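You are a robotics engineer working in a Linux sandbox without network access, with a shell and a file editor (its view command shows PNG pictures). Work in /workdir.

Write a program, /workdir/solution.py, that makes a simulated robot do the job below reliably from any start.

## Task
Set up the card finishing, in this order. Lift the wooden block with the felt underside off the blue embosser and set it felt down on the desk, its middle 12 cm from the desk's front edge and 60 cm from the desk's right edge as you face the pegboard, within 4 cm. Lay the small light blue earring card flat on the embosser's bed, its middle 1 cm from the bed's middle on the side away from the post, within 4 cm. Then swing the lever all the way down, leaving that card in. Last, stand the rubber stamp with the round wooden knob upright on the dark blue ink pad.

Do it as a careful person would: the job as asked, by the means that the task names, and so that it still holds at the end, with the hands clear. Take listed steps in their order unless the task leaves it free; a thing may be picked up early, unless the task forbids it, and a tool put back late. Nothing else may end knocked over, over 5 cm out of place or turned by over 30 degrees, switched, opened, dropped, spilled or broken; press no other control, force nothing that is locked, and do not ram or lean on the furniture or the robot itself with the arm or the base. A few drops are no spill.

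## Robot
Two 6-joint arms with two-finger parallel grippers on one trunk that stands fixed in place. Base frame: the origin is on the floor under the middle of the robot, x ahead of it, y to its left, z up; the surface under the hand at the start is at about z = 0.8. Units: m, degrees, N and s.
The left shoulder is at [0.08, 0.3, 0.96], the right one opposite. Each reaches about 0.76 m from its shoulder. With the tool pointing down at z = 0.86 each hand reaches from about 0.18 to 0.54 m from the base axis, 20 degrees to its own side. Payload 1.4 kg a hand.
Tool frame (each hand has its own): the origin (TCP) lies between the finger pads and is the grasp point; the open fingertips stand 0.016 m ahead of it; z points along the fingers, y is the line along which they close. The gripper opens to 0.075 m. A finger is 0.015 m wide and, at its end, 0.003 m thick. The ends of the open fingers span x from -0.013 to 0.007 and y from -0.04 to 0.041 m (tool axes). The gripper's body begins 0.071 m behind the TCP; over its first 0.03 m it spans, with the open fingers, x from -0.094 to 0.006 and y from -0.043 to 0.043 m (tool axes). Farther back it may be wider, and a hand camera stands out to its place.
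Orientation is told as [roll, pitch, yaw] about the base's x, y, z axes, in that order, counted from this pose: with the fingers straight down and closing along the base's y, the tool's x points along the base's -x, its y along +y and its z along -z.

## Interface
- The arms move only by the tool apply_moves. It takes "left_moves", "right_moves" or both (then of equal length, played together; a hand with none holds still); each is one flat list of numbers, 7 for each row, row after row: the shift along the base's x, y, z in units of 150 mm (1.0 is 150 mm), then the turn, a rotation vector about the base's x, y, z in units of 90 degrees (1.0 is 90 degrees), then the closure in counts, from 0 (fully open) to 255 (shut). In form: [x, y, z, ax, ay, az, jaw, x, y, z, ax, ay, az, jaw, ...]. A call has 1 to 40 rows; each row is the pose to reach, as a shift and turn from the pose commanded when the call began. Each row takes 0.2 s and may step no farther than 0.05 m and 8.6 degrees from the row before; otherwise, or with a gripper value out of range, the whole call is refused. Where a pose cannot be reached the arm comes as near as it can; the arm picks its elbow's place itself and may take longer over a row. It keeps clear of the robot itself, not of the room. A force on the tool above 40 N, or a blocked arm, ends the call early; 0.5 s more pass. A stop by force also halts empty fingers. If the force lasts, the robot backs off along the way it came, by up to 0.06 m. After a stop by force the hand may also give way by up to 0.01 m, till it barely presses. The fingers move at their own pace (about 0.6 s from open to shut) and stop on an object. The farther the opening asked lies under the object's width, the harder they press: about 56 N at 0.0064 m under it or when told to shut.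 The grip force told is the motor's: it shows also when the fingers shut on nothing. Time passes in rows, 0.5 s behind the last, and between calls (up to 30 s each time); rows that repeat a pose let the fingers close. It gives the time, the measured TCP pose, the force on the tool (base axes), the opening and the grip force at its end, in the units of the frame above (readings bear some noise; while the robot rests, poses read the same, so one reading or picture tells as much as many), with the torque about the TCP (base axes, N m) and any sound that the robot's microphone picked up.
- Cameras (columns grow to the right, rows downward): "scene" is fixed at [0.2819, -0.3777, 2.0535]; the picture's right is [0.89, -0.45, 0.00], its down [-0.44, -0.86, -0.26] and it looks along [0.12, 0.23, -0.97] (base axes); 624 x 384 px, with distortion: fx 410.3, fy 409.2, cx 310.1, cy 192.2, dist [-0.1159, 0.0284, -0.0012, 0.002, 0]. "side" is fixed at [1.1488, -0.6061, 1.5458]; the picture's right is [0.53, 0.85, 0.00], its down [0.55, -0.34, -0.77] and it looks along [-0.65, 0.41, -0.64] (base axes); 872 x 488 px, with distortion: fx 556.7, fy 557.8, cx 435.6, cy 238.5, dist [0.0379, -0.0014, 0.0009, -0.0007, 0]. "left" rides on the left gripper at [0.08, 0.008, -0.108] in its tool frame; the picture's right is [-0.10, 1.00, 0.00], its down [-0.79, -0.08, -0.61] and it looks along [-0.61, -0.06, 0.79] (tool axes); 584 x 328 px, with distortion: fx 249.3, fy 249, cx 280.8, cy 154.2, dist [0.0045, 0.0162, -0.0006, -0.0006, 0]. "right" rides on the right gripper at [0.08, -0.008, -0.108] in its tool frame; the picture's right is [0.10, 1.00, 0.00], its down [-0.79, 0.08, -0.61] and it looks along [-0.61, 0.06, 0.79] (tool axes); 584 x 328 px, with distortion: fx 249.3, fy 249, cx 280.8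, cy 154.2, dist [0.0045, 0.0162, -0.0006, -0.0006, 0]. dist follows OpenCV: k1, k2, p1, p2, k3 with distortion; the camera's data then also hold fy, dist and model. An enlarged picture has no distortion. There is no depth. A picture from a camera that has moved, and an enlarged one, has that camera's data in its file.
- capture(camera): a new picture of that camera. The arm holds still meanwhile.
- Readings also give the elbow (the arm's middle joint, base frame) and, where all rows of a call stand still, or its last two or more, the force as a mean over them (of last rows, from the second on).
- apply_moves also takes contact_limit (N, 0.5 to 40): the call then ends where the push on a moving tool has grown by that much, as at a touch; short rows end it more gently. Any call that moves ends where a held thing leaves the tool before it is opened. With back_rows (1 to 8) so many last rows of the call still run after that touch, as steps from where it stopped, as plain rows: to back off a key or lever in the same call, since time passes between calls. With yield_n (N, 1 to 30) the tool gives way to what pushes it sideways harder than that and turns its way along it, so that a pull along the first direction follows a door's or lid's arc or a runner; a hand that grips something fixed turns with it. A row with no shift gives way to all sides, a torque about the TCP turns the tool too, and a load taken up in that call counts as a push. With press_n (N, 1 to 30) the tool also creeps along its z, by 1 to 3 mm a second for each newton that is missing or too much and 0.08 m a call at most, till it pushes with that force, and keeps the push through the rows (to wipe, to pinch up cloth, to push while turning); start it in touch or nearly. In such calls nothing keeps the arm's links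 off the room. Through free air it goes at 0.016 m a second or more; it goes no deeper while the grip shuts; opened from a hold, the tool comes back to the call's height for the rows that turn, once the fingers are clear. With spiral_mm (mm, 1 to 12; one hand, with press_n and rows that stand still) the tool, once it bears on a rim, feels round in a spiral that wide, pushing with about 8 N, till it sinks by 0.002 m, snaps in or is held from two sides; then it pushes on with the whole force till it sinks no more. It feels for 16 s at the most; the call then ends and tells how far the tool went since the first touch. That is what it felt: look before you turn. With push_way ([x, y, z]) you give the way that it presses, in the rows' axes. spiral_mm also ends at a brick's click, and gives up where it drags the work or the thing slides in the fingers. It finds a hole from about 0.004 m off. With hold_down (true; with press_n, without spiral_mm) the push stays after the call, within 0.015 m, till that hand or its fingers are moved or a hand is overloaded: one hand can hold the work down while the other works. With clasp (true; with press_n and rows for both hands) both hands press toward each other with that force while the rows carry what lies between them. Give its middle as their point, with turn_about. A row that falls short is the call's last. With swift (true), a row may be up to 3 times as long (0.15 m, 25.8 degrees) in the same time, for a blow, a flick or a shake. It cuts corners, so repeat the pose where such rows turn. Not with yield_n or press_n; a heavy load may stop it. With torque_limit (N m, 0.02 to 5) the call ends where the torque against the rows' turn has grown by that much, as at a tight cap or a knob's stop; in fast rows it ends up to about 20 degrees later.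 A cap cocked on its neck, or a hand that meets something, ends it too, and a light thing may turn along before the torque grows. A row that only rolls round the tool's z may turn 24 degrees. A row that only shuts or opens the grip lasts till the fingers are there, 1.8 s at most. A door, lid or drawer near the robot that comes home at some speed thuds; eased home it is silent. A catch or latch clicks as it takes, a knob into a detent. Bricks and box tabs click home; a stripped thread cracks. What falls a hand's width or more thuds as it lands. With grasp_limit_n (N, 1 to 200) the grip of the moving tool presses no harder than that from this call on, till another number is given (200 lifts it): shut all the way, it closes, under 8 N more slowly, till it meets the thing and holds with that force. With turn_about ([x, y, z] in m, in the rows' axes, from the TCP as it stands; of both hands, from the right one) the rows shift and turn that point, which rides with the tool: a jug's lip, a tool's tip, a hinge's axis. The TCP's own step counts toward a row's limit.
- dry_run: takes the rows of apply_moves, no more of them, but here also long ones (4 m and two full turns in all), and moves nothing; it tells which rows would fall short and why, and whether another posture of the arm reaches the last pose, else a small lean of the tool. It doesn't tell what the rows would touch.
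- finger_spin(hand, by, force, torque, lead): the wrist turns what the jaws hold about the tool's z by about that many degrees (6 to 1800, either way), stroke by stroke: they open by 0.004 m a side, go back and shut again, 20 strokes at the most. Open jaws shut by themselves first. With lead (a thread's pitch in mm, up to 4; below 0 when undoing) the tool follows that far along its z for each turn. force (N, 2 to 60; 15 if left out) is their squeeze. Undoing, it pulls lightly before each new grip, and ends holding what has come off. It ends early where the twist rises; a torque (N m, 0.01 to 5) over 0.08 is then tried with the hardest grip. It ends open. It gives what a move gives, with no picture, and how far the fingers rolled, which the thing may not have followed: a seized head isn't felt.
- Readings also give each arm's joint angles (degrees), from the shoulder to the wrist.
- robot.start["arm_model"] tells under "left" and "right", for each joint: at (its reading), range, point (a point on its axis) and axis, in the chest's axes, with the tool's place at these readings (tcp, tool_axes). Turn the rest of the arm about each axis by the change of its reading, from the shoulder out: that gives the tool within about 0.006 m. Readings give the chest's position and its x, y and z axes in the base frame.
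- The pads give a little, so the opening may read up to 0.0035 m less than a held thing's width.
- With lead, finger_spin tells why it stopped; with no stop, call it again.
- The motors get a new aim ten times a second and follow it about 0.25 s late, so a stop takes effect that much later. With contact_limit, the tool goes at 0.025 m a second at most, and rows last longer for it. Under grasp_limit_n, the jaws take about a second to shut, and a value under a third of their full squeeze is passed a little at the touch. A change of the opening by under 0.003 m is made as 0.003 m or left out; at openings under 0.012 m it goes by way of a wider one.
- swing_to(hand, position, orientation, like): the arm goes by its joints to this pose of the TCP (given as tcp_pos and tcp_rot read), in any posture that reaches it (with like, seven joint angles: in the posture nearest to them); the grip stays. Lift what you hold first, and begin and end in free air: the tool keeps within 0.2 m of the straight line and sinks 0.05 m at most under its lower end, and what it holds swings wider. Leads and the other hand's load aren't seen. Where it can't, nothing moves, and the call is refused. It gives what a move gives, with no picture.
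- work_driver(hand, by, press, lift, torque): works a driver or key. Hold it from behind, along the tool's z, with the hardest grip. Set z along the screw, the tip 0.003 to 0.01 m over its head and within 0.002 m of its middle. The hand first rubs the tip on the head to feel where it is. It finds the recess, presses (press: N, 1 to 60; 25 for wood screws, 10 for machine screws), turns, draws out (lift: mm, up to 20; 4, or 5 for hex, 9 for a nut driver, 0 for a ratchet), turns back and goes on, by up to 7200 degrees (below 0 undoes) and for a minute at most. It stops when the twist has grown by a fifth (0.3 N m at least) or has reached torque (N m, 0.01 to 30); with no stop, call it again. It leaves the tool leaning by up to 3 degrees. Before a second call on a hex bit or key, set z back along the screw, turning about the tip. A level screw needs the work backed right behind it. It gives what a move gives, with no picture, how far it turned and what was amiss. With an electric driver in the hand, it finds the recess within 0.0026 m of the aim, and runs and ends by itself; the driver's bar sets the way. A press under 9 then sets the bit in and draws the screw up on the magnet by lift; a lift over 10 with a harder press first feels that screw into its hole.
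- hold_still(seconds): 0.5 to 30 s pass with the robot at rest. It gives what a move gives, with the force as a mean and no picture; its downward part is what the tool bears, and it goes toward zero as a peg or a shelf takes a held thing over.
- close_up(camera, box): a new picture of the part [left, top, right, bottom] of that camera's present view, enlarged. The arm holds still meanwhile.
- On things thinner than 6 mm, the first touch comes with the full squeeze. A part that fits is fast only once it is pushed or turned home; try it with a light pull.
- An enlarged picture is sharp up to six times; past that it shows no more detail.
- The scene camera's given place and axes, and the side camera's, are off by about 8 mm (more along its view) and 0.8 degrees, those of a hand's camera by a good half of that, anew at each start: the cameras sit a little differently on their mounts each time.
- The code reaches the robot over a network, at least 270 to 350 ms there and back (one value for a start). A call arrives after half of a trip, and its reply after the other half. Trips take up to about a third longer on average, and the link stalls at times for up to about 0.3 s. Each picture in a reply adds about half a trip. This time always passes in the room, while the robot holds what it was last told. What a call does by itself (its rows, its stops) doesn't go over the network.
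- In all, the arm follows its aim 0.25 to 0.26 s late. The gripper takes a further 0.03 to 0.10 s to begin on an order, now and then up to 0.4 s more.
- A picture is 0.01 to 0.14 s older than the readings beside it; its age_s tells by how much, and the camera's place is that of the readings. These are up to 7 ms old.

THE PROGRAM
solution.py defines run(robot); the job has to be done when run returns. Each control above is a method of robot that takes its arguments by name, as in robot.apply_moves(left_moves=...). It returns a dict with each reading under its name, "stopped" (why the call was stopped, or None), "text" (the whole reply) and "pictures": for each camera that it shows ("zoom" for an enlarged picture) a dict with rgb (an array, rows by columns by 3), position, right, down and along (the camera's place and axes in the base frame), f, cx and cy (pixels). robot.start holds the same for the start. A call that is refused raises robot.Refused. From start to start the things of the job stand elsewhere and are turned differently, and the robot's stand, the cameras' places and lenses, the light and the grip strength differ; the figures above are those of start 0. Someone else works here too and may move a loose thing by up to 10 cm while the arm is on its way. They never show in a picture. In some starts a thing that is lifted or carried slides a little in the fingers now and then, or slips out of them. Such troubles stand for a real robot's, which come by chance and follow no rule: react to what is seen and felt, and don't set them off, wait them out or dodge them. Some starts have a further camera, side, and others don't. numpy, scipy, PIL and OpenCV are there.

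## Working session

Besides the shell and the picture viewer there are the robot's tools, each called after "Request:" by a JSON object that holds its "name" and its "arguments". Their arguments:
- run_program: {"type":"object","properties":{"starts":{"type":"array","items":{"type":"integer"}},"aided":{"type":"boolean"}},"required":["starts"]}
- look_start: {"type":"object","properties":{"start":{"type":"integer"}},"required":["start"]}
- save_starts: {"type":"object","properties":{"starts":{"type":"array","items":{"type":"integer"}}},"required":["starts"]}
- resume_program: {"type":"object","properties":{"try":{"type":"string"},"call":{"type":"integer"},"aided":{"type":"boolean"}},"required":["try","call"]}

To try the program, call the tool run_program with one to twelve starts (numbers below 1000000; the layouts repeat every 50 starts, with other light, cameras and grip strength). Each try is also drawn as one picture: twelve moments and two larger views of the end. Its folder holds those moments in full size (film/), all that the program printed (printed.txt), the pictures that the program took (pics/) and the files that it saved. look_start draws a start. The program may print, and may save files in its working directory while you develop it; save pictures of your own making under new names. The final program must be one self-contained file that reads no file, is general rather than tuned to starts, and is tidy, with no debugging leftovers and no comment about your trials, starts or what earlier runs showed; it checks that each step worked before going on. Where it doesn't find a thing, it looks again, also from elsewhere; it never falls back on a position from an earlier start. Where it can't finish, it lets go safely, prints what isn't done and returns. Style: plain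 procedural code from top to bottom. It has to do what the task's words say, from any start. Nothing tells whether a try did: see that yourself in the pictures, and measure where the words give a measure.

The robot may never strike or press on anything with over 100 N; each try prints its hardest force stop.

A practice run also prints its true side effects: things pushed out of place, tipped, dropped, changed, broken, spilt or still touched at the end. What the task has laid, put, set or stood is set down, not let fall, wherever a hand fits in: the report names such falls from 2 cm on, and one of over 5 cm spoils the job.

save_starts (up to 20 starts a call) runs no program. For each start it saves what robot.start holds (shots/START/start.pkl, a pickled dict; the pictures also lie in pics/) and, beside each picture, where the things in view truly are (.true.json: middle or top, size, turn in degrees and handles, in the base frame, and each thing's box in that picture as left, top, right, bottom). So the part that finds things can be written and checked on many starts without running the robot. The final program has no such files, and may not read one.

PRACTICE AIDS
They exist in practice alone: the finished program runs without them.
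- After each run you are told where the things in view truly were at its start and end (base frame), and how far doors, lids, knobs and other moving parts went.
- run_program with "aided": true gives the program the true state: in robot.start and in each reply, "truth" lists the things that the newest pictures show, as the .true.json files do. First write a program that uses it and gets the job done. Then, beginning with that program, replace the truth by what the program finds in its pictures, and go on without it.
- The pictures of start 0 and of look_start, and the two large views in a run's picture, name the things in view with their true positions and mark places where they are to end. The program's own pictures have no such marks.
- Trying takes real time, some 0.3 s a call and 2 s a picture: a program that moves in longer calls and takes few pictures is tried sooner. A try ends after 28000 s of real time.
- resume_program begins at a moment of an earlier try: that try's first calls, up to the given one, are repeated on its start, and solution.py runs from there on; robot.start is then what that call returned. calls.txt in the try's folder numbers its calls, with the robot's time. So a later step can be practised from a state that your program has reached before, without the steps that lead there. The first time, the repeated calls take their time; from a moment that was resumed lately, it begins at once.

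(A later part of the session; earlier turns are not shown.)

```bash
cd /workdir && cat build.sh && wc -l src/*.py && cat src/a_head.py src/b_motion.py
```

```text
#!/bin/bash
cd /workdir; cat src/a_head.py src/b_motion.py src/c_vision.py src/d_task.py > solution.py
if [ "$1" != final ]; then cat dev/wrap.py >> solution.py; echo "$1" >> solution.py; fi
python3 -c "import ast;ast.parse(open('solution.py').read())"
  129 src/a_head.py
  257 src/b_motion.py
  313 src/c_vision.py
  781 src/d_task.py
 1480 total
"""Card finishing: block off the embosser, card in, lever down, stamp onto the ink pad.

The fixed camera gives the layout. The arms are soft and their readings are off by
up to some centimetres, so each grasp and push is aimed with that hand's own camera.
Lengths are in metres and angles in degrees.
"""
import contextlib
import itertools

import cv2
import numpy as np
from scipy.optimize import least_squares
from scipy.spatial.transform import Rotation

DESK_Z = 0.8
UP = np.array([0.0, 0.0, 1.0])
TIP = np.array([0.0, 0.0, 0.016])      # the fingertips in the tool frame
OPEN = 0.075

robot = None
now = {}        # the latest readings
aim = {}        # per hand: the commanded position and orientation
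jaw = {}        # per hand: the commanded opening
origin = {}     # per hand that holds something: the pose at which that can be put back
white = {}      # per camera: the logarithm of the desk's colour
mount = {}      # per hand: how far its camera sits from the given place (tool frame)
world = {}      # where the desk's edges and the things were last seen
stood = {}      # per thing that has been put in its place: where the fixed camera showed it then


# ---------------------------------------------------------------- geometry

def turn(vector):
    """Rotation matrix of a rotation vector."""
    return cv2.Rodrigues(np.radians(np.asarray(vector, float)))[0]


def turn_vector(matrix):
    return Rotation.from_matrix(matrix).as_rotvec(degrees=True)


def heading(yaw):
    return np.array([np.cos(np.radians(yaw)), np.sin(np.radians(yaw)), 0.0])


def half_turn(angle):
    """The same line's angle between -90 and 90."""
    return (angle + 90) % 180 - 90


def apart(a, b):
    """Horizontal distance."""
    return float(np.hypot(a[0] - b[0], a[1] - b[1]))


def at_height(point, z):
    return np.array([point[0], point[1], z])


def placed(thing, points):
    """Points of a thing's own frame in the base frame."""
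    return thing['at'] + points @ turn([0, 0, thing['yaw']]).T


def pose(hand):
    """Measured position and orientation of the tool."""
    rot = Rotation.from_euler('xyz', now[hand + '_tcp_rot'], degrees=True).as_matrix()
    return np.array(now[hand + '_tcp_pos']), rot @ np.diag([-1.0, 1.0, -1.0])


def down(yaw, lean=0):
    """Fingers down and leaning toward yaw; the camera looks that way too."""
    return turn([0, 0, yaw]) @ turn([0, -lean, 0]) @ np.diag([-1.0, 1.0, -1.0])


def sideways(yaw, dip, side=1):
    """Fingers toward yaw, dipping below the level, one above the other; the camera on their left (1) or right (-1)."""
    return down(yaw, 90 - dip) @ turn([0, 0, 90 * side])


def rounded_box(size, centre, radius=0.0, pitch=0.0):
    """Points that span a box with rounded edges."""
    corners = np.array(list(itertools.product((-1, 1), repeat=3))) * (np.array(size) / 2 - radius)
    if radius:
        ways = np.array([w for w in itertools.product(range(-2, 3), repeat=3) if any(w)], float)
        ways /= np.linalg.norm(ways, axis=1, keepdims=True)
        corners = (corners[:, None] + radius * ways).reshape(-1, 3)
    return np.unique(corners.round(5), axis=0) @ turn([0, pitch, 0]).T + centre


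# The embosser's frame: origin under the middle of its plate, x toward the post.
BED_Z = 0.012
PIVOT = np.array([0.051, 0.0, 0.030])
HANDLE = rounded_box((0.033, 0.030, 0.0105), (-0.004, 0, 0.1215), 0.0035, 49)
RIDGE = HANDLE[HANDLE[:, 2].argmax()] * [1, 0, 1]
CARD_SPOT = np.array([-0.015, 0.0, BED_Z])      # 1 cm from the bed's middle, away from the post

# Each thing as convex parts with their colours, resting on z = 0, long side along x.
SHAPES = {
    'card': [('light blue', rounded_box((0.060, 0.045, 0.001), (0, 0, 0.0005)))],
    'block': [('wood', rounded_box((0.070, 0.040, 0.023), (0, 0, 0.0225), 0.004))],
    'pad': [('dark blue', rounded_box((0.081, 0.057, 0.013), (0, 0, 0.0065), 0.003))],
    'stamp': [('wood', rounded_box((0.060, 0.030, 0.013), (0, 0, 0.0125), 0.002)),
              ('wood', rounded_box((0.0316, 0.0316, 0.0316), (0, 0, 0.062), 0.0158)),
              ('wood', rounded_box((0.014, 0.014, 0.050), (0, 0, 0.038), 0.007))],
    'toppled stamp': [('wood or red', np.r_[rounded_box((0.014, 0.060, 0.030), (-0.026, 0, 0.016), 0.003),
                                            rounded_box((0.004, 0.054, 0.024), (-0.036, 0, 0.016))]),
                      ('wood or red', np.r_[rounded_box((0.032, 0.032, 0.032), (0.023, 0, 0.016), 0.016),
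                                            rounded_box((0.014, 0.014, 0.014), (0, 0, 0.016), 0.007)]),
                      ('wood or red', rounded_box((0.050, 0.014, 0.014), (0, 0, 0.016), 0.007))],
    'embosser': [('blue', rounded_box((0.130, 0.144, BED_Z), (0, 0, BED_Z / 2), 0.002)),
                 ('black', HANDLE)],
}

# A finger's cross sections: z, its reach along -x, its thickness (tool frame).
FINGER = [(0.016, -0.006, 0.003), (0.0, -0.017, 0.007), (-0.033, -0.044, 0.022), (-0.06, -0.095, 0.03)]

# The room that each thing takes: boxes by their low and high corners, in its own frame.
BOXES = {
    'embosser': [((-0.065, -0.072, 0), (0.065, 0.072, BED_Z)), ((0.005, -0.02, 0.03), (0.065, 0.02, 0.09)),
                 ((-0.02, -0.016, 0.09), (0.04, 0.016, 0.138))],
    'card': [((-0.03, -0.023, 0), (0.03, 0.023, 0.001))],
    'block': [((-0.035, -0.02, 0), (0.035, 0.02, 0.034))],
    'pad': [((-0.043, -0.03, 0), (0.043, 0.03, 0.015))],
    'stamp': [((-0.031, -0.016, 0), (0.031, 0.016, 0.02)), ((-0.016, -0.016, 0.02), (0.016, 0.016, 0.078))],
}
OBSTACLES = ['embosser', 'block', 'pad', 'stamp']


# ---------------------------------------------------------------- the arms

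STIFFNESS = np.array([60, 85, 1, 80, 10.5, 10, 10])         # N m a radian
FRICTION = np.array([0.2, 0.8, 0, 0.5, 0.3, 0.3, 0.5])      # how far each joint trails its command
WELL_BENT = 35      # with a straighter elbow, the joints' friction reads as a great force


def call(control, **arguments):
    reply = getattr(robot, control)(**arguments)
    now.update(reply)
    return reply


def joints(hand):
    return np.array(now[hand + '_joint angles'], float)


def chain(hand, angles):
    """The tool's position and orientation at these joint angles, and each joint's axis and a point on it."""
    model = robot.start['arm_model'][hand]
    rot, offset = np.transpose(robot.start['chest axes']), np.array(robot.start['chest position'])
    axes, points = [], []
    for axis, point, change in zip(np.array(model['axis']), np.array(model['point']), angles - model['at']):
        axes.append(rot @ axis)
        points.append(offset + rot @ point)
        step = turn(axis * change)
        offset, rot = offset + rot @ (point - step @ point), rot @ step
    return offset + rot @ model['tcp'], rot @ np.transpose(model['tool_axes']), np.array(axes), np.array(points)


def solve(hand, position, rot):
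    """Joint angles for a pose, and the least room that a joint has left.

    Where the pose is out of reach, the angles come as near as they can and the room is -1.
    """
    model = robot.start['arm_model'][hand]
    low, high = np.array(model['range'], float).T
    low[3] = 20
    angles = np.array([bearing(hand, position) * np.sign(model['axis'][0][2]), 30, 0, 90, 30, 90, 0], float)
    for _ in range(60):
        reached, turned, axes, points = chain(hand, angles)
        miss = np.r_[position - reached, 0.2 * np.radians(turn_vector(rot @ turned.T))]
        if np.linalg.norm(miss) < 1e-4:
            return angles, np.minimum(angles - low, high - angles)[high > low].min()
        jacobian = np.c_[np.cross(axes, reached - points), 0.2 * axes].T
        jacobian *= np.where(miss @ jacobian > 0, angles < high, angles > low)      # without joints at their limits
        damping = (1e-5 + 0.2 * miss @ miss) * np.eye(6)
        step = np.degrees(jacobian.T @ np.linalg.solve(jacobian @ jacobian.T + damping, miss))
        angles = np.clip(angles + step * 25 / max(25, np.abs(step).max()), low, high)
    return angles, -1


def drawn_in(hand, position, rot):
    """Joint angles for a pose in free air, which is drawn toward the shoulder till the elbow is well bent."""
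    for distance in np.arange(0, 0.15, 0.005):
        angles = solve(hand, position - distance * heading(bearing(hand, position)), rot)[0]
        if angles[3] > WELL_BENT:
            break
    return angles


def shoulder(hand):
    return np.add(robot.start['chest position'], robot.start['arm_model'][hand]['point'][0])


def bearing(hand, point):
    """The direction from the shoulder to a point."""
    x, y = point[:2] - shoulder(hand)[:2]
    return np.degrees(np.arctan2(y, x))


def play(hand, path, hold=3, **options):
    """Sends the tool along a list of poses and keeps track of the commanded pose."""
    path = list(path) + [path[-1]] * hold
    closure = round(255 * (1 - jaw[hand] / OPEN))
    while path:
        position, rot = aim[hand]
        rows = []
        while path and len(rows) < 40 and np.linalg.norm(turn_vector(path[0][1] @ rot.T)) < 160:
            aim[hand] = path.pop(0)
            rows.append([*(aim[hand][0] - position) / 0.15, *turn_vector(aim[hand][1] @ rot.T) / 90, closure])
        try:
            reply = call('apply_moves', **{hand + '_moves': [float(v) for row in rows for v in row]}, **options)
        except robot.Refused:
            aim[hand] = position, rot
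            raise
        if reply['stopped']:
            aim[hand] = pose(hand)
            if 'left the tool' in reply['stopped']:
                origin.pop(hand, None)
            raise RuntimeError(reply['stopped'])
        if 'out of reach' in reply['text']:
            raise RuntimeError('the arm fell short of a pose')


def eased(count):
    return (1 - np.cos(np.pi * np.arange(1, count + 1) / count)) / 2


def line(hand, position, rot, step):
    """Rows from the commanded pose straight to another, gently started and ended."""
    start, start_rot = aim[hand]
    rotation = turn_vector(rot @ start_rot.T)
    count = int(1.6 * max(np.linalg.norm(position - start) / step, np.linalg.norm(rotation) / 8)) + 1
    return [(start + share * (position - start), turn(share * rotation) @ start_rot) for share in eased(count)]


def move(hand, position, rot, step=0.03, within=None):
    """Goes straight to a pose, leading each joint by its friction; with within, till the reading is that near."""
    goal, room = solve(hand, position, rot)
    if room == -1:
        raise RuntimeError('a pose is out of reach')
    for attempt in range(4):
        way = np.sign(goal - joints(hand)) * (np.abs(goal - joints(hand)) > 0.12)
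        lead = way * FRICTION
        if attempt:
            trail = solve(hand, *aim[hand])[0] - joints(hand)
            lead = np.where(way == 0, trail, way * np.maximum(FRICTION, way * trail))
        play(hand, line(hand, *chain(hand, goal + lead)[:2], step))
        if within is None or np.linalg.norm(pose(hand)[0] - position) < within:
            return


def swing(hand, position, rot):
    """A long move through free air by the joints, never dipping under the straight line."""
    start, (goal, room) = solve(hand, *aim[hand])[0], solve(hand, position, rot)
    if room == -1:
        raise RuntimeError('a pose is out of reach')
    for count in itertools.count(3, 2):
        path = [aim[hand]]
        for share in eased(count):
            point, turned = chain(hand, start + share * (goal - start))[:2]
            path.append((at_height(point, max(point[2], (1 - share) * aim[hand][0][2] + share * position[2])), turned))
        if all(np.linalg.norm(b[0] - a[0]) < 0.045 and np.linalg.norm(turn_vector(b[1] @ a[1].T)) < 8.3
               for a, b in zip(path, path[1:])):
            return play(hand, path[1:])


def reset_aim(hand):
    """Pressing and stops shift the commanded pose by an unknown amount; this makes it the measured pose."""
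    measured = pose(hand)
    call('swing_to', hand=hand, position=now[hand + '_tcp_pos'], orientation=now[hand + '_tcp_rot'],
         like=now[hand + '_joint angles'])
    aim[hand] = measured


def grip(hand, opening, force=200):
    jaw[hand] = opening
    play(hand, [aim[hand]], hold=0, grasp_limit_n=force)


def holds(hand, width):
    return abs(now[hand + '_finger_gap'] - width) < 0.007 and now[hand + '_gripper_force'] > 4


def set_down(hand, position, rot):
    """Lowers what the hand holds till it stands, then takes the push off."""
    for depth in (0.01, 0.02, 0.03, 0.04):
        move(hand, position - depth * UP, rot, step=0.005)
        if pose(hand)[0][2] > position[2] - depth + 0.006:
            return play(hand, line(hand, *pose(hand), 0.005))
    raise RuntimeError('nothing took the weight')


def box_distance(points, names):
    """Distance of points from the named things, below 0 inside them."""
    least = np.full(points.shape[:-1], 1.0)
    for name in names:
        if world.get(name):
            local = (points - world[name]['at']) @ turn([0, 0, world[name]['yaw']])
            for low, high in BOXES[name]:
                out = np.maximum(low - local, local - high)
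                least = np.minimum(least, np.linalg.norm(np.maximum(out, 0), axis=-1) + np.minimum(out.max(axis=-1), 0))
    return least


def hand_points(opening):
    """Points all over the fingers, the gripper's body and its camera, in the tool frame."""
    heights, backs, thicknesses = np.array(FINGER)[::-1].T
    points = [(x, side * (opening / 2 + y), z) for z in np.linspace(-0.06, 0.005, 6) for side in (-1, 1)
              for x in np.linspace(np.interp(z, heights, backs), 0.006, 4)
              for y in (0, np.interp(z, heights, thicknesses))]
    points += itertools.product(np.linspace(-0.094, 0.006, 6), np.linspace(-0.05, 0.05, 6), (-0.07, -0.1))
    points += itertools.product(np.linspace(0.03, 0.105, 4), (-0.025, 0, 0.025), (-0.097, -0.135))
    return np.array(points)


def in_reach(hand, position, rot):
    angles, room = solve(hand, position, rot)
    return room > 5 and angles[3] > WELL_BENT


def fits(hand, points, rot, opening, avoid, back=0.08):
    """Whether the hand gets to the points in this orientation, from farther back, clear of desk and things."""
    stations = [point - distance * rot[:, 2] for point in points for distance in (0, back)]
    beyond = [point + 0.008 * heading(bearing(hand, point)) for point in points]
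    body = np.array(stations)[:, None] + hand_points(opening) @ rot.T
    return (body[..., 2].min() > DESK_Z and box_distance(body, avoid).min() > 0.006
            and all(in_reach(hand, station, rot) for station in stations + beyond))


def choose(hand, points, orientations, opening, avoid, back=0.08):
    for rot in orientations:
        if fits(hand, points, rot, opening, avoid, back):
            return rot
    raise RuntimeError('no way to get the hand there')


def rise(hand, height):
    """Draws the hand back along its fingers, then up, as well as it can reach."""
    position, rot = pose(hand)
    back = position - rot[:, 2] * min(0.06, (height - position[2]) / max(-rot[2, 2], 0.1))
    for point in (back, at_height(back, height)):
        if pose(hand)[0][2] < height - 0.01:
            play(hand, line(hand, *chain(hand, drawn_in(hand, point, rot))[:2], 0.025))


def travel(hand, position, rot):
    """Gets the empty hand to a pose above the desk, over whatever stands in the way."""
    body = hand_points(OPEN)
    here = pose(hand)
    low = min(here[0][2], position[2])
    for height in (low, max(low, DESK_Z + 0.12), max(low, DESK_Z + 0.2)):
        raised = [drawn_in(hand, at_height(p, max(p[2], height)), r) for p, r in (here, (position, rot))]
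        angles = [joints(hand), *raised, solve(hand, position, rot)[0]]
        swept = np.array([point + body @ turned.T for a, b in zip(angles, angles[1:])
                          for point, turned, _, _ in (chain(hand, a + s * (b - a)) for s in np.linspace(0, 1, 12))])
        if swept[12:24, :, 2].min() > DESK_Z + 0.02 and box_distance(swept[12:24], OBSTACLES).min() > 0.03:
            break
    for station in angles[1:]:
        if np.abs(station - joints(hand)).max() > 3 or station is angles[-1]:
            swing(hand, *chain(hand, station)[:2])


def park(hand):
    """Takes the arm beside the robot, out of the fixed camera's way."""
    yaw = 80 * np.sign(shoulder(hand)[1])
    place = at_height(shoulder(hand) + 0.3 * heading(yaw), DESK_Z + 0.2)
    if apart(pose(hand)[0], place) > 0.03:
        rise(hand, DESK_Z + 0.13)
        travel(hand, place, down(yaw, 10))


def way_round(start, goal, avoid, margin):
    """The point to head for on the desk so as to get from start to goal past the named things."""
    edge = front_x(start[1])
    vias = [at_height((edge + x, y), DESK_Z) for x in np.arange(0.045, 0.27, 0.01)
            for y in np.arange(min(start[1], goal[1]) - 0.08, max(start[1], goal[1]) + 0.08, 0.01)]
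    vias = np.array([at_height(goal, DESK_Z)] + [via for via in vias if apart(via, start) > 0.03])
    cost = 0.02 * (np.arange(len(vias)) > 0)
    for end in (start, goal):
        legs = at_height(end, DESK_Z) - vias
        crowding = np.maximum(margin - box_distance(vias + np.linspace(0, 1, 40)[:, None, None] * legs, avoid), 0)
        cost += np.linalg.norm(legs, axis=1) * (1 + 400 * crowding.mean(axis=0))
    return at_height(vias[cost.argmin()], goal[2])
```

```bash
cd /workdir && cat src/c_vision.py
```

```text
# ---------------------------------------------------------------- pictures

def project(picture, points):
    """Pixels of points in the base frame; far outside the picture where they can't be seen."""
    axes = np.array([picture['right'], picture['down'], picture['along']])
    local = (points - np.array(picture['position'])) @ axes.T
    depth = np.maximum(local[..., 2], 1e-3)
    x, y = np.clip(local[..., 0] / depth, -2, 2), np.clip(local[..., 1] / depth, -2, 2)
    k1, k2, p1, p2, k3 = picture.get('dist', np.zeros(5))
    r2 = x * x + y * y
    radial = np.where(r2 < 2.2, 1 + r2 * (k1 + r2 * (k2 + r2 * k3)), 3)
    u = x * radial + 2 * p1 * x * y + p2 * (r2 + 2 * x * x)
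    v = y * radial + 2 * p2 * x * y + p1 * (r2 + 2 * y * y)
    return np.stack([picture['f'] * u + picture['cx'],
                     picture.get('fy', picture['f']) * v + picture['cy']], axis=-1)


def sample(image, pixels):
    return cv2.remap(image, pixels.astype(np.float32), None, cv2.INTER_LINEAR)


def fill(shape, outlines):
    """Mask of the convex hulls of some sets of pixels."""
    mask = np.zeros(shape[:2], np.uint8)
    for pixels in outlines:
        hull = cv2.convexHull(np.round(pixels * 16).astype(np.int32))
        cv2.fillConvexPoly(mask, hull, 1, shift=4)
    return mask


def ramp(value, zero, one):
    return np.clip((value - zero) / (one - zero), 0, 1)


def desk_colour(rgb):
    """The desk is the brightest large area of a picture."""
    image = cv2.GaussianBlur(rgb.astype(np.float32), (0, 0), 1.0)
    grey = image.mean(axis=2)
    bright = grey >= np.percentile(grey, 75)
    usable = (grey > 0.75 * np.percentile(grey, 85)) & (image.max(axis=2) < 250)
    colour = np.median(np.log(image[usable if usable.sum() > 500 else bright] + 8), axis=0)
    return colour - colour.mean() + np.log(np.median(grey[bright]) + 8)


def finger_parts(hand, sections):
    """The two fingers as they stand now, in the tool frame."""
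    half = max(now[hand + '_finger_gap'], 0) / 2
    return [np.array([(x, side * (half + y), z) for z, back, thickness in sections
                      for x in (0.006, back) for y in (0, thickness)]) for side in (-1, 1)]


def measure_mount(picture, hand):
    """Where the hand's camera really sits, from where it sees the two fingertips."""
    grid = np.array(list(itertools.product(np.arange(-22, 22.5, 0.5), repeat=2)))
    position, rot = pose(hand)
    shifts = []
    for finger in finger_parts(hand, FINGER[:2]):
        points, normals, _ = outline_points(picture, [('black', finger)], lambda p: position + p @ rot.T)
        pixels = project(picture, position + points @ rot.T)
        near_tip = pixels[:, 1] < pixels[:, 1].min() + 22
        pixels, normals = pixels[near_tip] + grid[:, None], 1.5 * normals[near_tip]
        contrast = sample(picture['tone'], pixels + normals) / (sample(picture['tone'], pixels - normals) + 0.1)
        score = np.tanh(np.log(contrast.mean(axis=2) + 0.01) / 0.25).mean(axis=1)
        if score.max() < 0.5:
            return None
        shifts.append(grid[score.argmax()])
    if np.abs(shifts[0] - shifts[1]).max() > 12:
        return None
    tips = position + np.array([part.mean(axis=0) for part in finger_parts(hand, FINGER[:2])]) @ rot.T
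    target = project(picture, tips) + shifts
    return least_squares(lambda d: np.r_[(project(picture, tips - rot @ d) - target).ravel(), d / 0.006],
                         np.zeros(3), x_scale=0.001).x


def read_colours(picture, camera):
    """Adds to a picture how well each pixel matches each colour, and which pixels show the room."""
    picture = dict(picture, camera=camera)
    image = cv2.GaussianBlur(picture['rgb'].astype(np.float32), (0, 0), 0.9)
    red, green, blue = np.moveaxis(np.log(image + 8) - white[camera].astype(np.float32), 2, 0)
    light = picture['light'] = (red + green + blue) / 3
    picture['tone'] = np.sqrt(image)
    bluish = ramp(blue - red, -0.08, 0.25) * ramp(blue - red, 1.0, 0.8) * (image[..., 0] < 248)
    picture['light blue'] = bluish * ramp(light, -1.5, -1.2)
    picture['blue'] = np.maximum(ramp(blue - red, -0.05, 0.08) * ramp(light, -0.25, -0.5),
                                 0.7 * ramp(blue - red, -0.3, -0.15) * ramp(light, -0.9, -1.2))
    picture['dark blue'] = bluish * ramp(light, -0.2, -0.5) * ramp(blue - green, 0.06, 0.18)
    picture['wood'] = (ramp(red - blue, 0.15, 0.38) * ramp(green - blue, 0.06, 0.17)
                       * ramp(red - green - 0.16 * (red - blue), -0.02, 0.02))
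    picture['wood or red'] = np.maximum(picture['wood'], ramp(red - green, 0.25, 0.45))
    picture['black'] = ramp(light, -0.6, -1.0) * ramp(green - red, 0.12, 0.04) * ramp(red - blue, 0.4, 0.25)
    picture['free'] = np.ones(light.shape, np.float32)
    if camera in ('left', 'right'):
        if mount.get(camera) is None and now[camera + '_finger_gap'] > 0.03 and 'dist' in picture:
            mount[camera] = measure_mount(picture, camera)
        picture['tcp'], rot = pose(camera)
        if mount.get(camera) is not None:
            picture['position'] = picture['position'] + rot @ mount[camera]
        fingers = fill(light.shape, [project(picture, picture['tcp'] + part @ rot.T)
                                     for part in finger_parts(camera, FINGER)])
        fingers[int(picture['cy'] + 0.33 * picture['f']):] = 1      # the gripper's body
        picture['free'] -= cv2.dilate(fingers, np.ones((9, 9), np.uint8))
    return picture


def top_view(picture, image, xs, ys, z):
    """An image as seen from above on the level z; rows go along x and columns along y."""
    x, y = np.meshgrid(xs, ys, indexing='ij')
    return sample(image, project(picture, np.dstack([x, y, np.full(x.shape, z)])))


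def search(picture, name, near, reach, yaws):
    """Best place and turn of a thing's outline around a point, and its score from 0 to 1."""
    colour = SHAPES[name][0][0]
    parts = [points for part_colour, points in SHAPES[name] if part_colour == colour]
    cell, eye = 0.002, np.array(picture['position'])
    level = near[2] + parts[0][:, 2].max()
    templates = []
    for yaw in yaws:
        rays = [near + points @ turn([0, 0, yaw]).T - eye for points in parts]
        templates.append([(eye + ray * ((level - eye[2]) / np.minimum(ray[:, 2:], -0.02)) - near)[:, 1::-1] / cell
                          for ray in rays])
    half = int(min(max(np.abs(part).max() for template in templates for part in template), 90)) + 6
    steps = (np.ones(2) * reach / cell).astype(int)
    xs, ys = (near[i] + cell * np.arange(-half - steps[i], half + steps[i] + 1) for i in (0, 1))
    match = np.maximum(picture[colour], picture['wood'] * 0.8 * (name == 'embosser'))
    view = top_view(picture, (match - 0.5) * picture['free'], xs, ys, level)
    best = (-1, near, 0)
    for yaw, template in zip(yaws, templates):
        inside = fill((2 * half + 1,) * 2, [part + half for part in template])
        ring = cv2.dilate(inside, np.ones((9, 9), np.uint8)) - inside
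        kernel = (inside / inside.sum() - ring / max(ring.sum(), 1)).astype(np.float32)
        _, score, _, (column, row) = cv2.minMaxLoc(cv2.matchTemplate(view, kernel, cv2.TM_CCORR))
        if score > best[0]:
            best = (score, near + cell * np.array([row - steps[0], column - steps[1], 0]), yaw)
    return best


def outline_points(picture, parts, place):
    """Points along the visible outline of the parts: in the thing's frame, their outward ways, their colours."""
    hulls = []
    for _, points in parts:
        pixels = project(picture, place(points)).astype(np.float32)
        order = cv2.convexHull(pixels, returnPoints=False).ravel()
        hulls.append((points[order], pixels[order]))
    points, normals, colours = [], [], []
    for index, (corners, pixels) in enumerate(hulls):
        sides = np.roll(pixels, -1, axis=0) - pixels
        lengths = np.linalg.norm(sides, axis=1)
        ends = np.cumsum(lengths)
        for distance in (np.arange(64) + 0.5) / 64 * ends[-1]:
            i = np.searchsorted(ends, distance)
            share = 1 - (ends[i] - distance) / lengths[i]
            pixel = tuple(map(float, pixels[i] + share * sides[i]))
            if all(cv2.pointPolygonTest(other, pixel, True) < -2 for _, other in hulls[index + 1:]) and all(
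                    cv2.pointPolygonTest(other, pixel, True) < -2
                    for (colour, _), (_, other) in zip(parts, hulls[:index]) if colour == parts[index][0]):
                points.append(corners[i] + share * (corners[(i + 1) % len(corners)] - corners[i]))
                normals.append(np.array([sides[i, 1], -sides[i, 0]]) / lengths[i])
                colours.append(parts[index][0])
    return np.array(points), np.array(normals), np.array(colours)


def fit(picture, parts, start, yaw, height_doubt, slack):
    """Fits a thing's outline to the picture's edges.

    A hand's camera is also allowed a tilt about the tool, so that the result is
    the thing's true offset from the tool, added to the tool's reading.
    """
    centre = picture.get('tcp', start)
    doubt = np.array([1, 1, height_doubt, 90, 3.5, 3.5, 0.6] if 'tcp' in picture
                     else [1, 1, 1e-4, 90, 0.01, 0.01, 1.0])
    first = np.r_[start, yaw, 0, 0, 0]

    def place(points, state):
        return centre + (state[:3] + points @ turn([0, 0, state[3]]).T - centre) @ turn([*state[4:6], 0]).T

    state = first
    per_metre = picture['f'] / np.linalg.norm(start - picture['position'])
    for window in [w for w in (0.03, 0.02, 0.014, 0.009, 0.006, 0.004, 0.0025, 0.0025) if w <= slack]:
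        points, normals, colours = outline_points(picture, parts, lambda p: place(p, state))
        pixels = project(picture, place(points, state))
        span = max(3, int(window * per_metre))
        steps = np.arange(-span - 3, span + 4)
        across = pixels[:, None] + steps[:, None] * normals[:, None]
        tone = sample(picture['tone'], across)
        match = sum(sample(picture[c], across) * (colours == c)[:, None] for c in set(colours))
        free = sample(picture['free'], across)
        drop = np.clip(match[:, :-6] - match[:, 6:], 0, 1) * (free[:, :-6] * free[:, 6:] > 0.99)
        edge = np.linalg.norm(tone[:, 4:-2] - tone[:, 2:-4], axis=2)
        strength = drop * np.sqrt(edge) * np.exp(-0.5 * (steps[3:-3] / span) ** 2)
        peak = strength.argmax(axis=1)
        good = drop[np.arange(len(peak)), peak] > 0.3
        if good.sum() < 12:
            return None
        weight = edge ** 3 * (np.abs(np.arange(2 * span + 1) - peak[:, None]) <= 2) + 1e-9
        edges = pixels + normals * ((weight * steps[3:-3]).sum(axis=1) / weight.sum(axis=1))[:, None]

        def misses(trial):
            return ((project(picture, place(points, trial)) - edges) * normals).sum(axis=1)[good] + trial[6]

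        def cost(trial):
            miss = misses(trial) / (span / 3)
            return np.r_[0.6 * np.sign(miss) * np.sqrt(np.log1p(miss ** 2)), (trial - first) / doubt]

        state = least_squares(cost, state, x_scale=[1e-3] * 3 + [1] * 4, max_nfev=12).x
    agreeing = np.sum(np.abs(misses(state)) < max(1.5, 0.0012 * per_metre))
    visible = max(np.sum(free[:, span + 3] > 0.99), 1)
    return dict(at=state[:3], yaw=state[3], tilt=state[4:6],
                agree=agreeing / visible, visible=visible / len(points))


def best_of(fits):
    return max(filter(None, fits), key=lambda found: found['agree'] ** 2 * found['visible'], default=None)


def locate(picture, name, near, reach, height_doubt=0.008):
    """The thing's place ('at', under its middle) and 'yaw' in a picture, or None."""
    yaws = np.arange(*{'embosser': (-40, 41, 5), 'toppled stamp': (-180, 180, 7.5)}.get(name, (-90, 90, 7.5)))
    score, start, yaw = search(picture, name, np.asarray(near, float), reach, yaws)
    if apart(start, near) > 0.02:
        score, start, yaw = search(picture, name, start, 0.02, yaws)
    starts = [(start, yaw)] if score > 0.25 else []
    if starts and name in ('card', 'pad'):      # nearly square, so a quarter turn may look as good at first
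        starts += [(start, yaw + 90), search(picture, name, start, 0.03, yaw + np.arange(75, 106, 7.5))[1:]]
    if world.get(name) and apart(world[name]['at'], near) < 0.01:
        starts.append((near, world[name]['yaw']))
    slacks = (0.009, 0.03) if name in ('embosser', 'toppled stamp') and 'tcp' in picture else (0.009,)
    fits = [fit(picture, SHAPES[name], *start, height_doubt, slack) for start in starts for slack in slacks]
    return best_of(found for found in fits if found and found['agree'] > 0.55 and found['visible'] > 0.4)


def locate_tilted(picture, name, near):
    """Finds a thing close to a hand that leans much more than its readings tell."""
    fits = []
    for tilt in itertools.product((-5, 0, 5), repeat=2):
        found = locate(levelled(picture, tilt), name, near, 0.05)
        if found:
            fits.append(dict(found, tilt=found['tilt'] + tilt))
    return best_of(fits)


def without(picture, *names):
    """The picture with some known things masked out."""
    outlines = [project(picture, placed(world[name], 1.1 * rounded_box(np.subtract(high, low), np.add(low, high) / 2)))
                for name in names if world.get(name) for low, high in BOXES[name]]
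    return dict(picture, free=picture['free'] * (1 - fill(picture['free'].shape, outlines)))


def unhidden(picture, name):
    """The picture without what may hide a thing or be taken for it."""
    if name == 'pad':
        wood = cv2.dilate((picture['wood'] > 0.5).astype(np.uint8), np.ones((3, 3), np.uint8))
        picture = dict(picture, free=picture['free'] * (1 - wood))
    return without(picture, *{'card': ['embosser', 'pad'], 'pad': ['embosser'], 'stamp': ['block']}.get(name, []))


def levelled(picture, tilt):
    """A hand's picture with a tilt about the tool taken out."""
    back = turn([*tilt, 0]).T
    return dict(picture, position=picture['tcp'] + back @ (picture['position'] - picture['tcp']),
                **{axis: back @ picture[axis] for axis in ('right', 'down', 'along')})


def card_on_plate(picture, embosser):
    """The card as a sharp light rectangle on the embosser's glossy plate, or None."""
    picture, steps = levelled(picture, embosser['tilt']), np.arange(-0.12, 0.12, 0.001)
    best = (0.55, None)
    for yaw in range(0, 180, 5):
        grid = placed(embosser, BED_Z * UP) + steps[:, None, None] * heading(yaw) + steps[:, None] * heading(yaw + 90)
        pixels = project(picture, grid)
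        light, score = sample(picture['light'], pixels), 0
        for axis, half, side in ((0, 30, (45, 1)), (1, 22, (1, 60))):
            rise = cv2.blur(np.tanh((np.roll(light, -2, axis) - np.roll(light, 2, axis)) / 0.2), side)
            score = score + (np.roll(rise, half, axis) - np.roll(rise, -half, axis)) / 4
        score *= cv2.blur(sample(picture['light blue'], pixels), (45, 60)) > 0.3
        score *= np.abs((grid - embosser['at']) @ turn([0, 0, embosser['yaw']])).max(axis=2) < 0.06
        if score.max() > best[0]:
            best = (score.max(), dict(at=grid.reshape(-1, 3)[score.argmax()], yaw=yaw))
    return best[1]


def desk_edge(picture, start, way, length, reach):
    """The desk's straight edge near a line, which has the desk on its left.

    Gives a point of the edge and its direction, or None.
    """
    along, across = np.arange(0, length, 0.004), np.arange(-reach, reach, 0.001)
    inward = np.cross(UP, way)
    pixels = project(picture, start + along[:, None, None] * way + across[:, None] * inward)
    light, free = sample(picture['light'], pixels), sample(picture['free'], pixels) > 0.99
    rise = np.zeros(light.shape)
    rise[:, 4:-4] = np.tanh((light[:, 8:] - light[:, :-8]) / 0.7) * (free[:, 8:] & free[:, :-8])
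    rise *= np.roll(light, -8, axis=1) > -0.9
    rows, best = np.arange(len(along))[:, None], (0, None)
    for slope in np.arange(-0.1, 0.1, 0.002 / length):
        columns = np.arange(len(across)) + np.round(slope * (along - length / 2) / 0.001).astype(int)[:, None]
        columns = columns.clip(0, len(across) - 1)
        total = rise[rows, columns].sum(axis=0)
        if total.max() > best[0]:
            best = (total.max(), columns[:, total.argmax()])
    if best[0] < 12:
        return None
    columns = (best[1][:, None] + np.arange(-5, 6)).clip(1, len(across) - 2)
    shine = np.exp(light)
    steepness = np.maximum(shine[rows, columns + 1] - shine[rows, columns - 1], 1e-6) ** 3
    offsets = (steepness * across[columns]).sum(axis=1) / steepness.sum(axis=1)
    good = rise[rows[:, 0], best[1]] > 0.4
    middle = along[good].mean()
    offset, slope = least_squares(lambda line: (line[0] + line[1] * (along - middle) - offsets)[good],
                                  [np.median(offsets[good]), 0], loss='soft_l1', f_scale=0.001).x
    return start + middle * way + offset * inward, (way + slope * inward) / np.hypot(1, slope)
```

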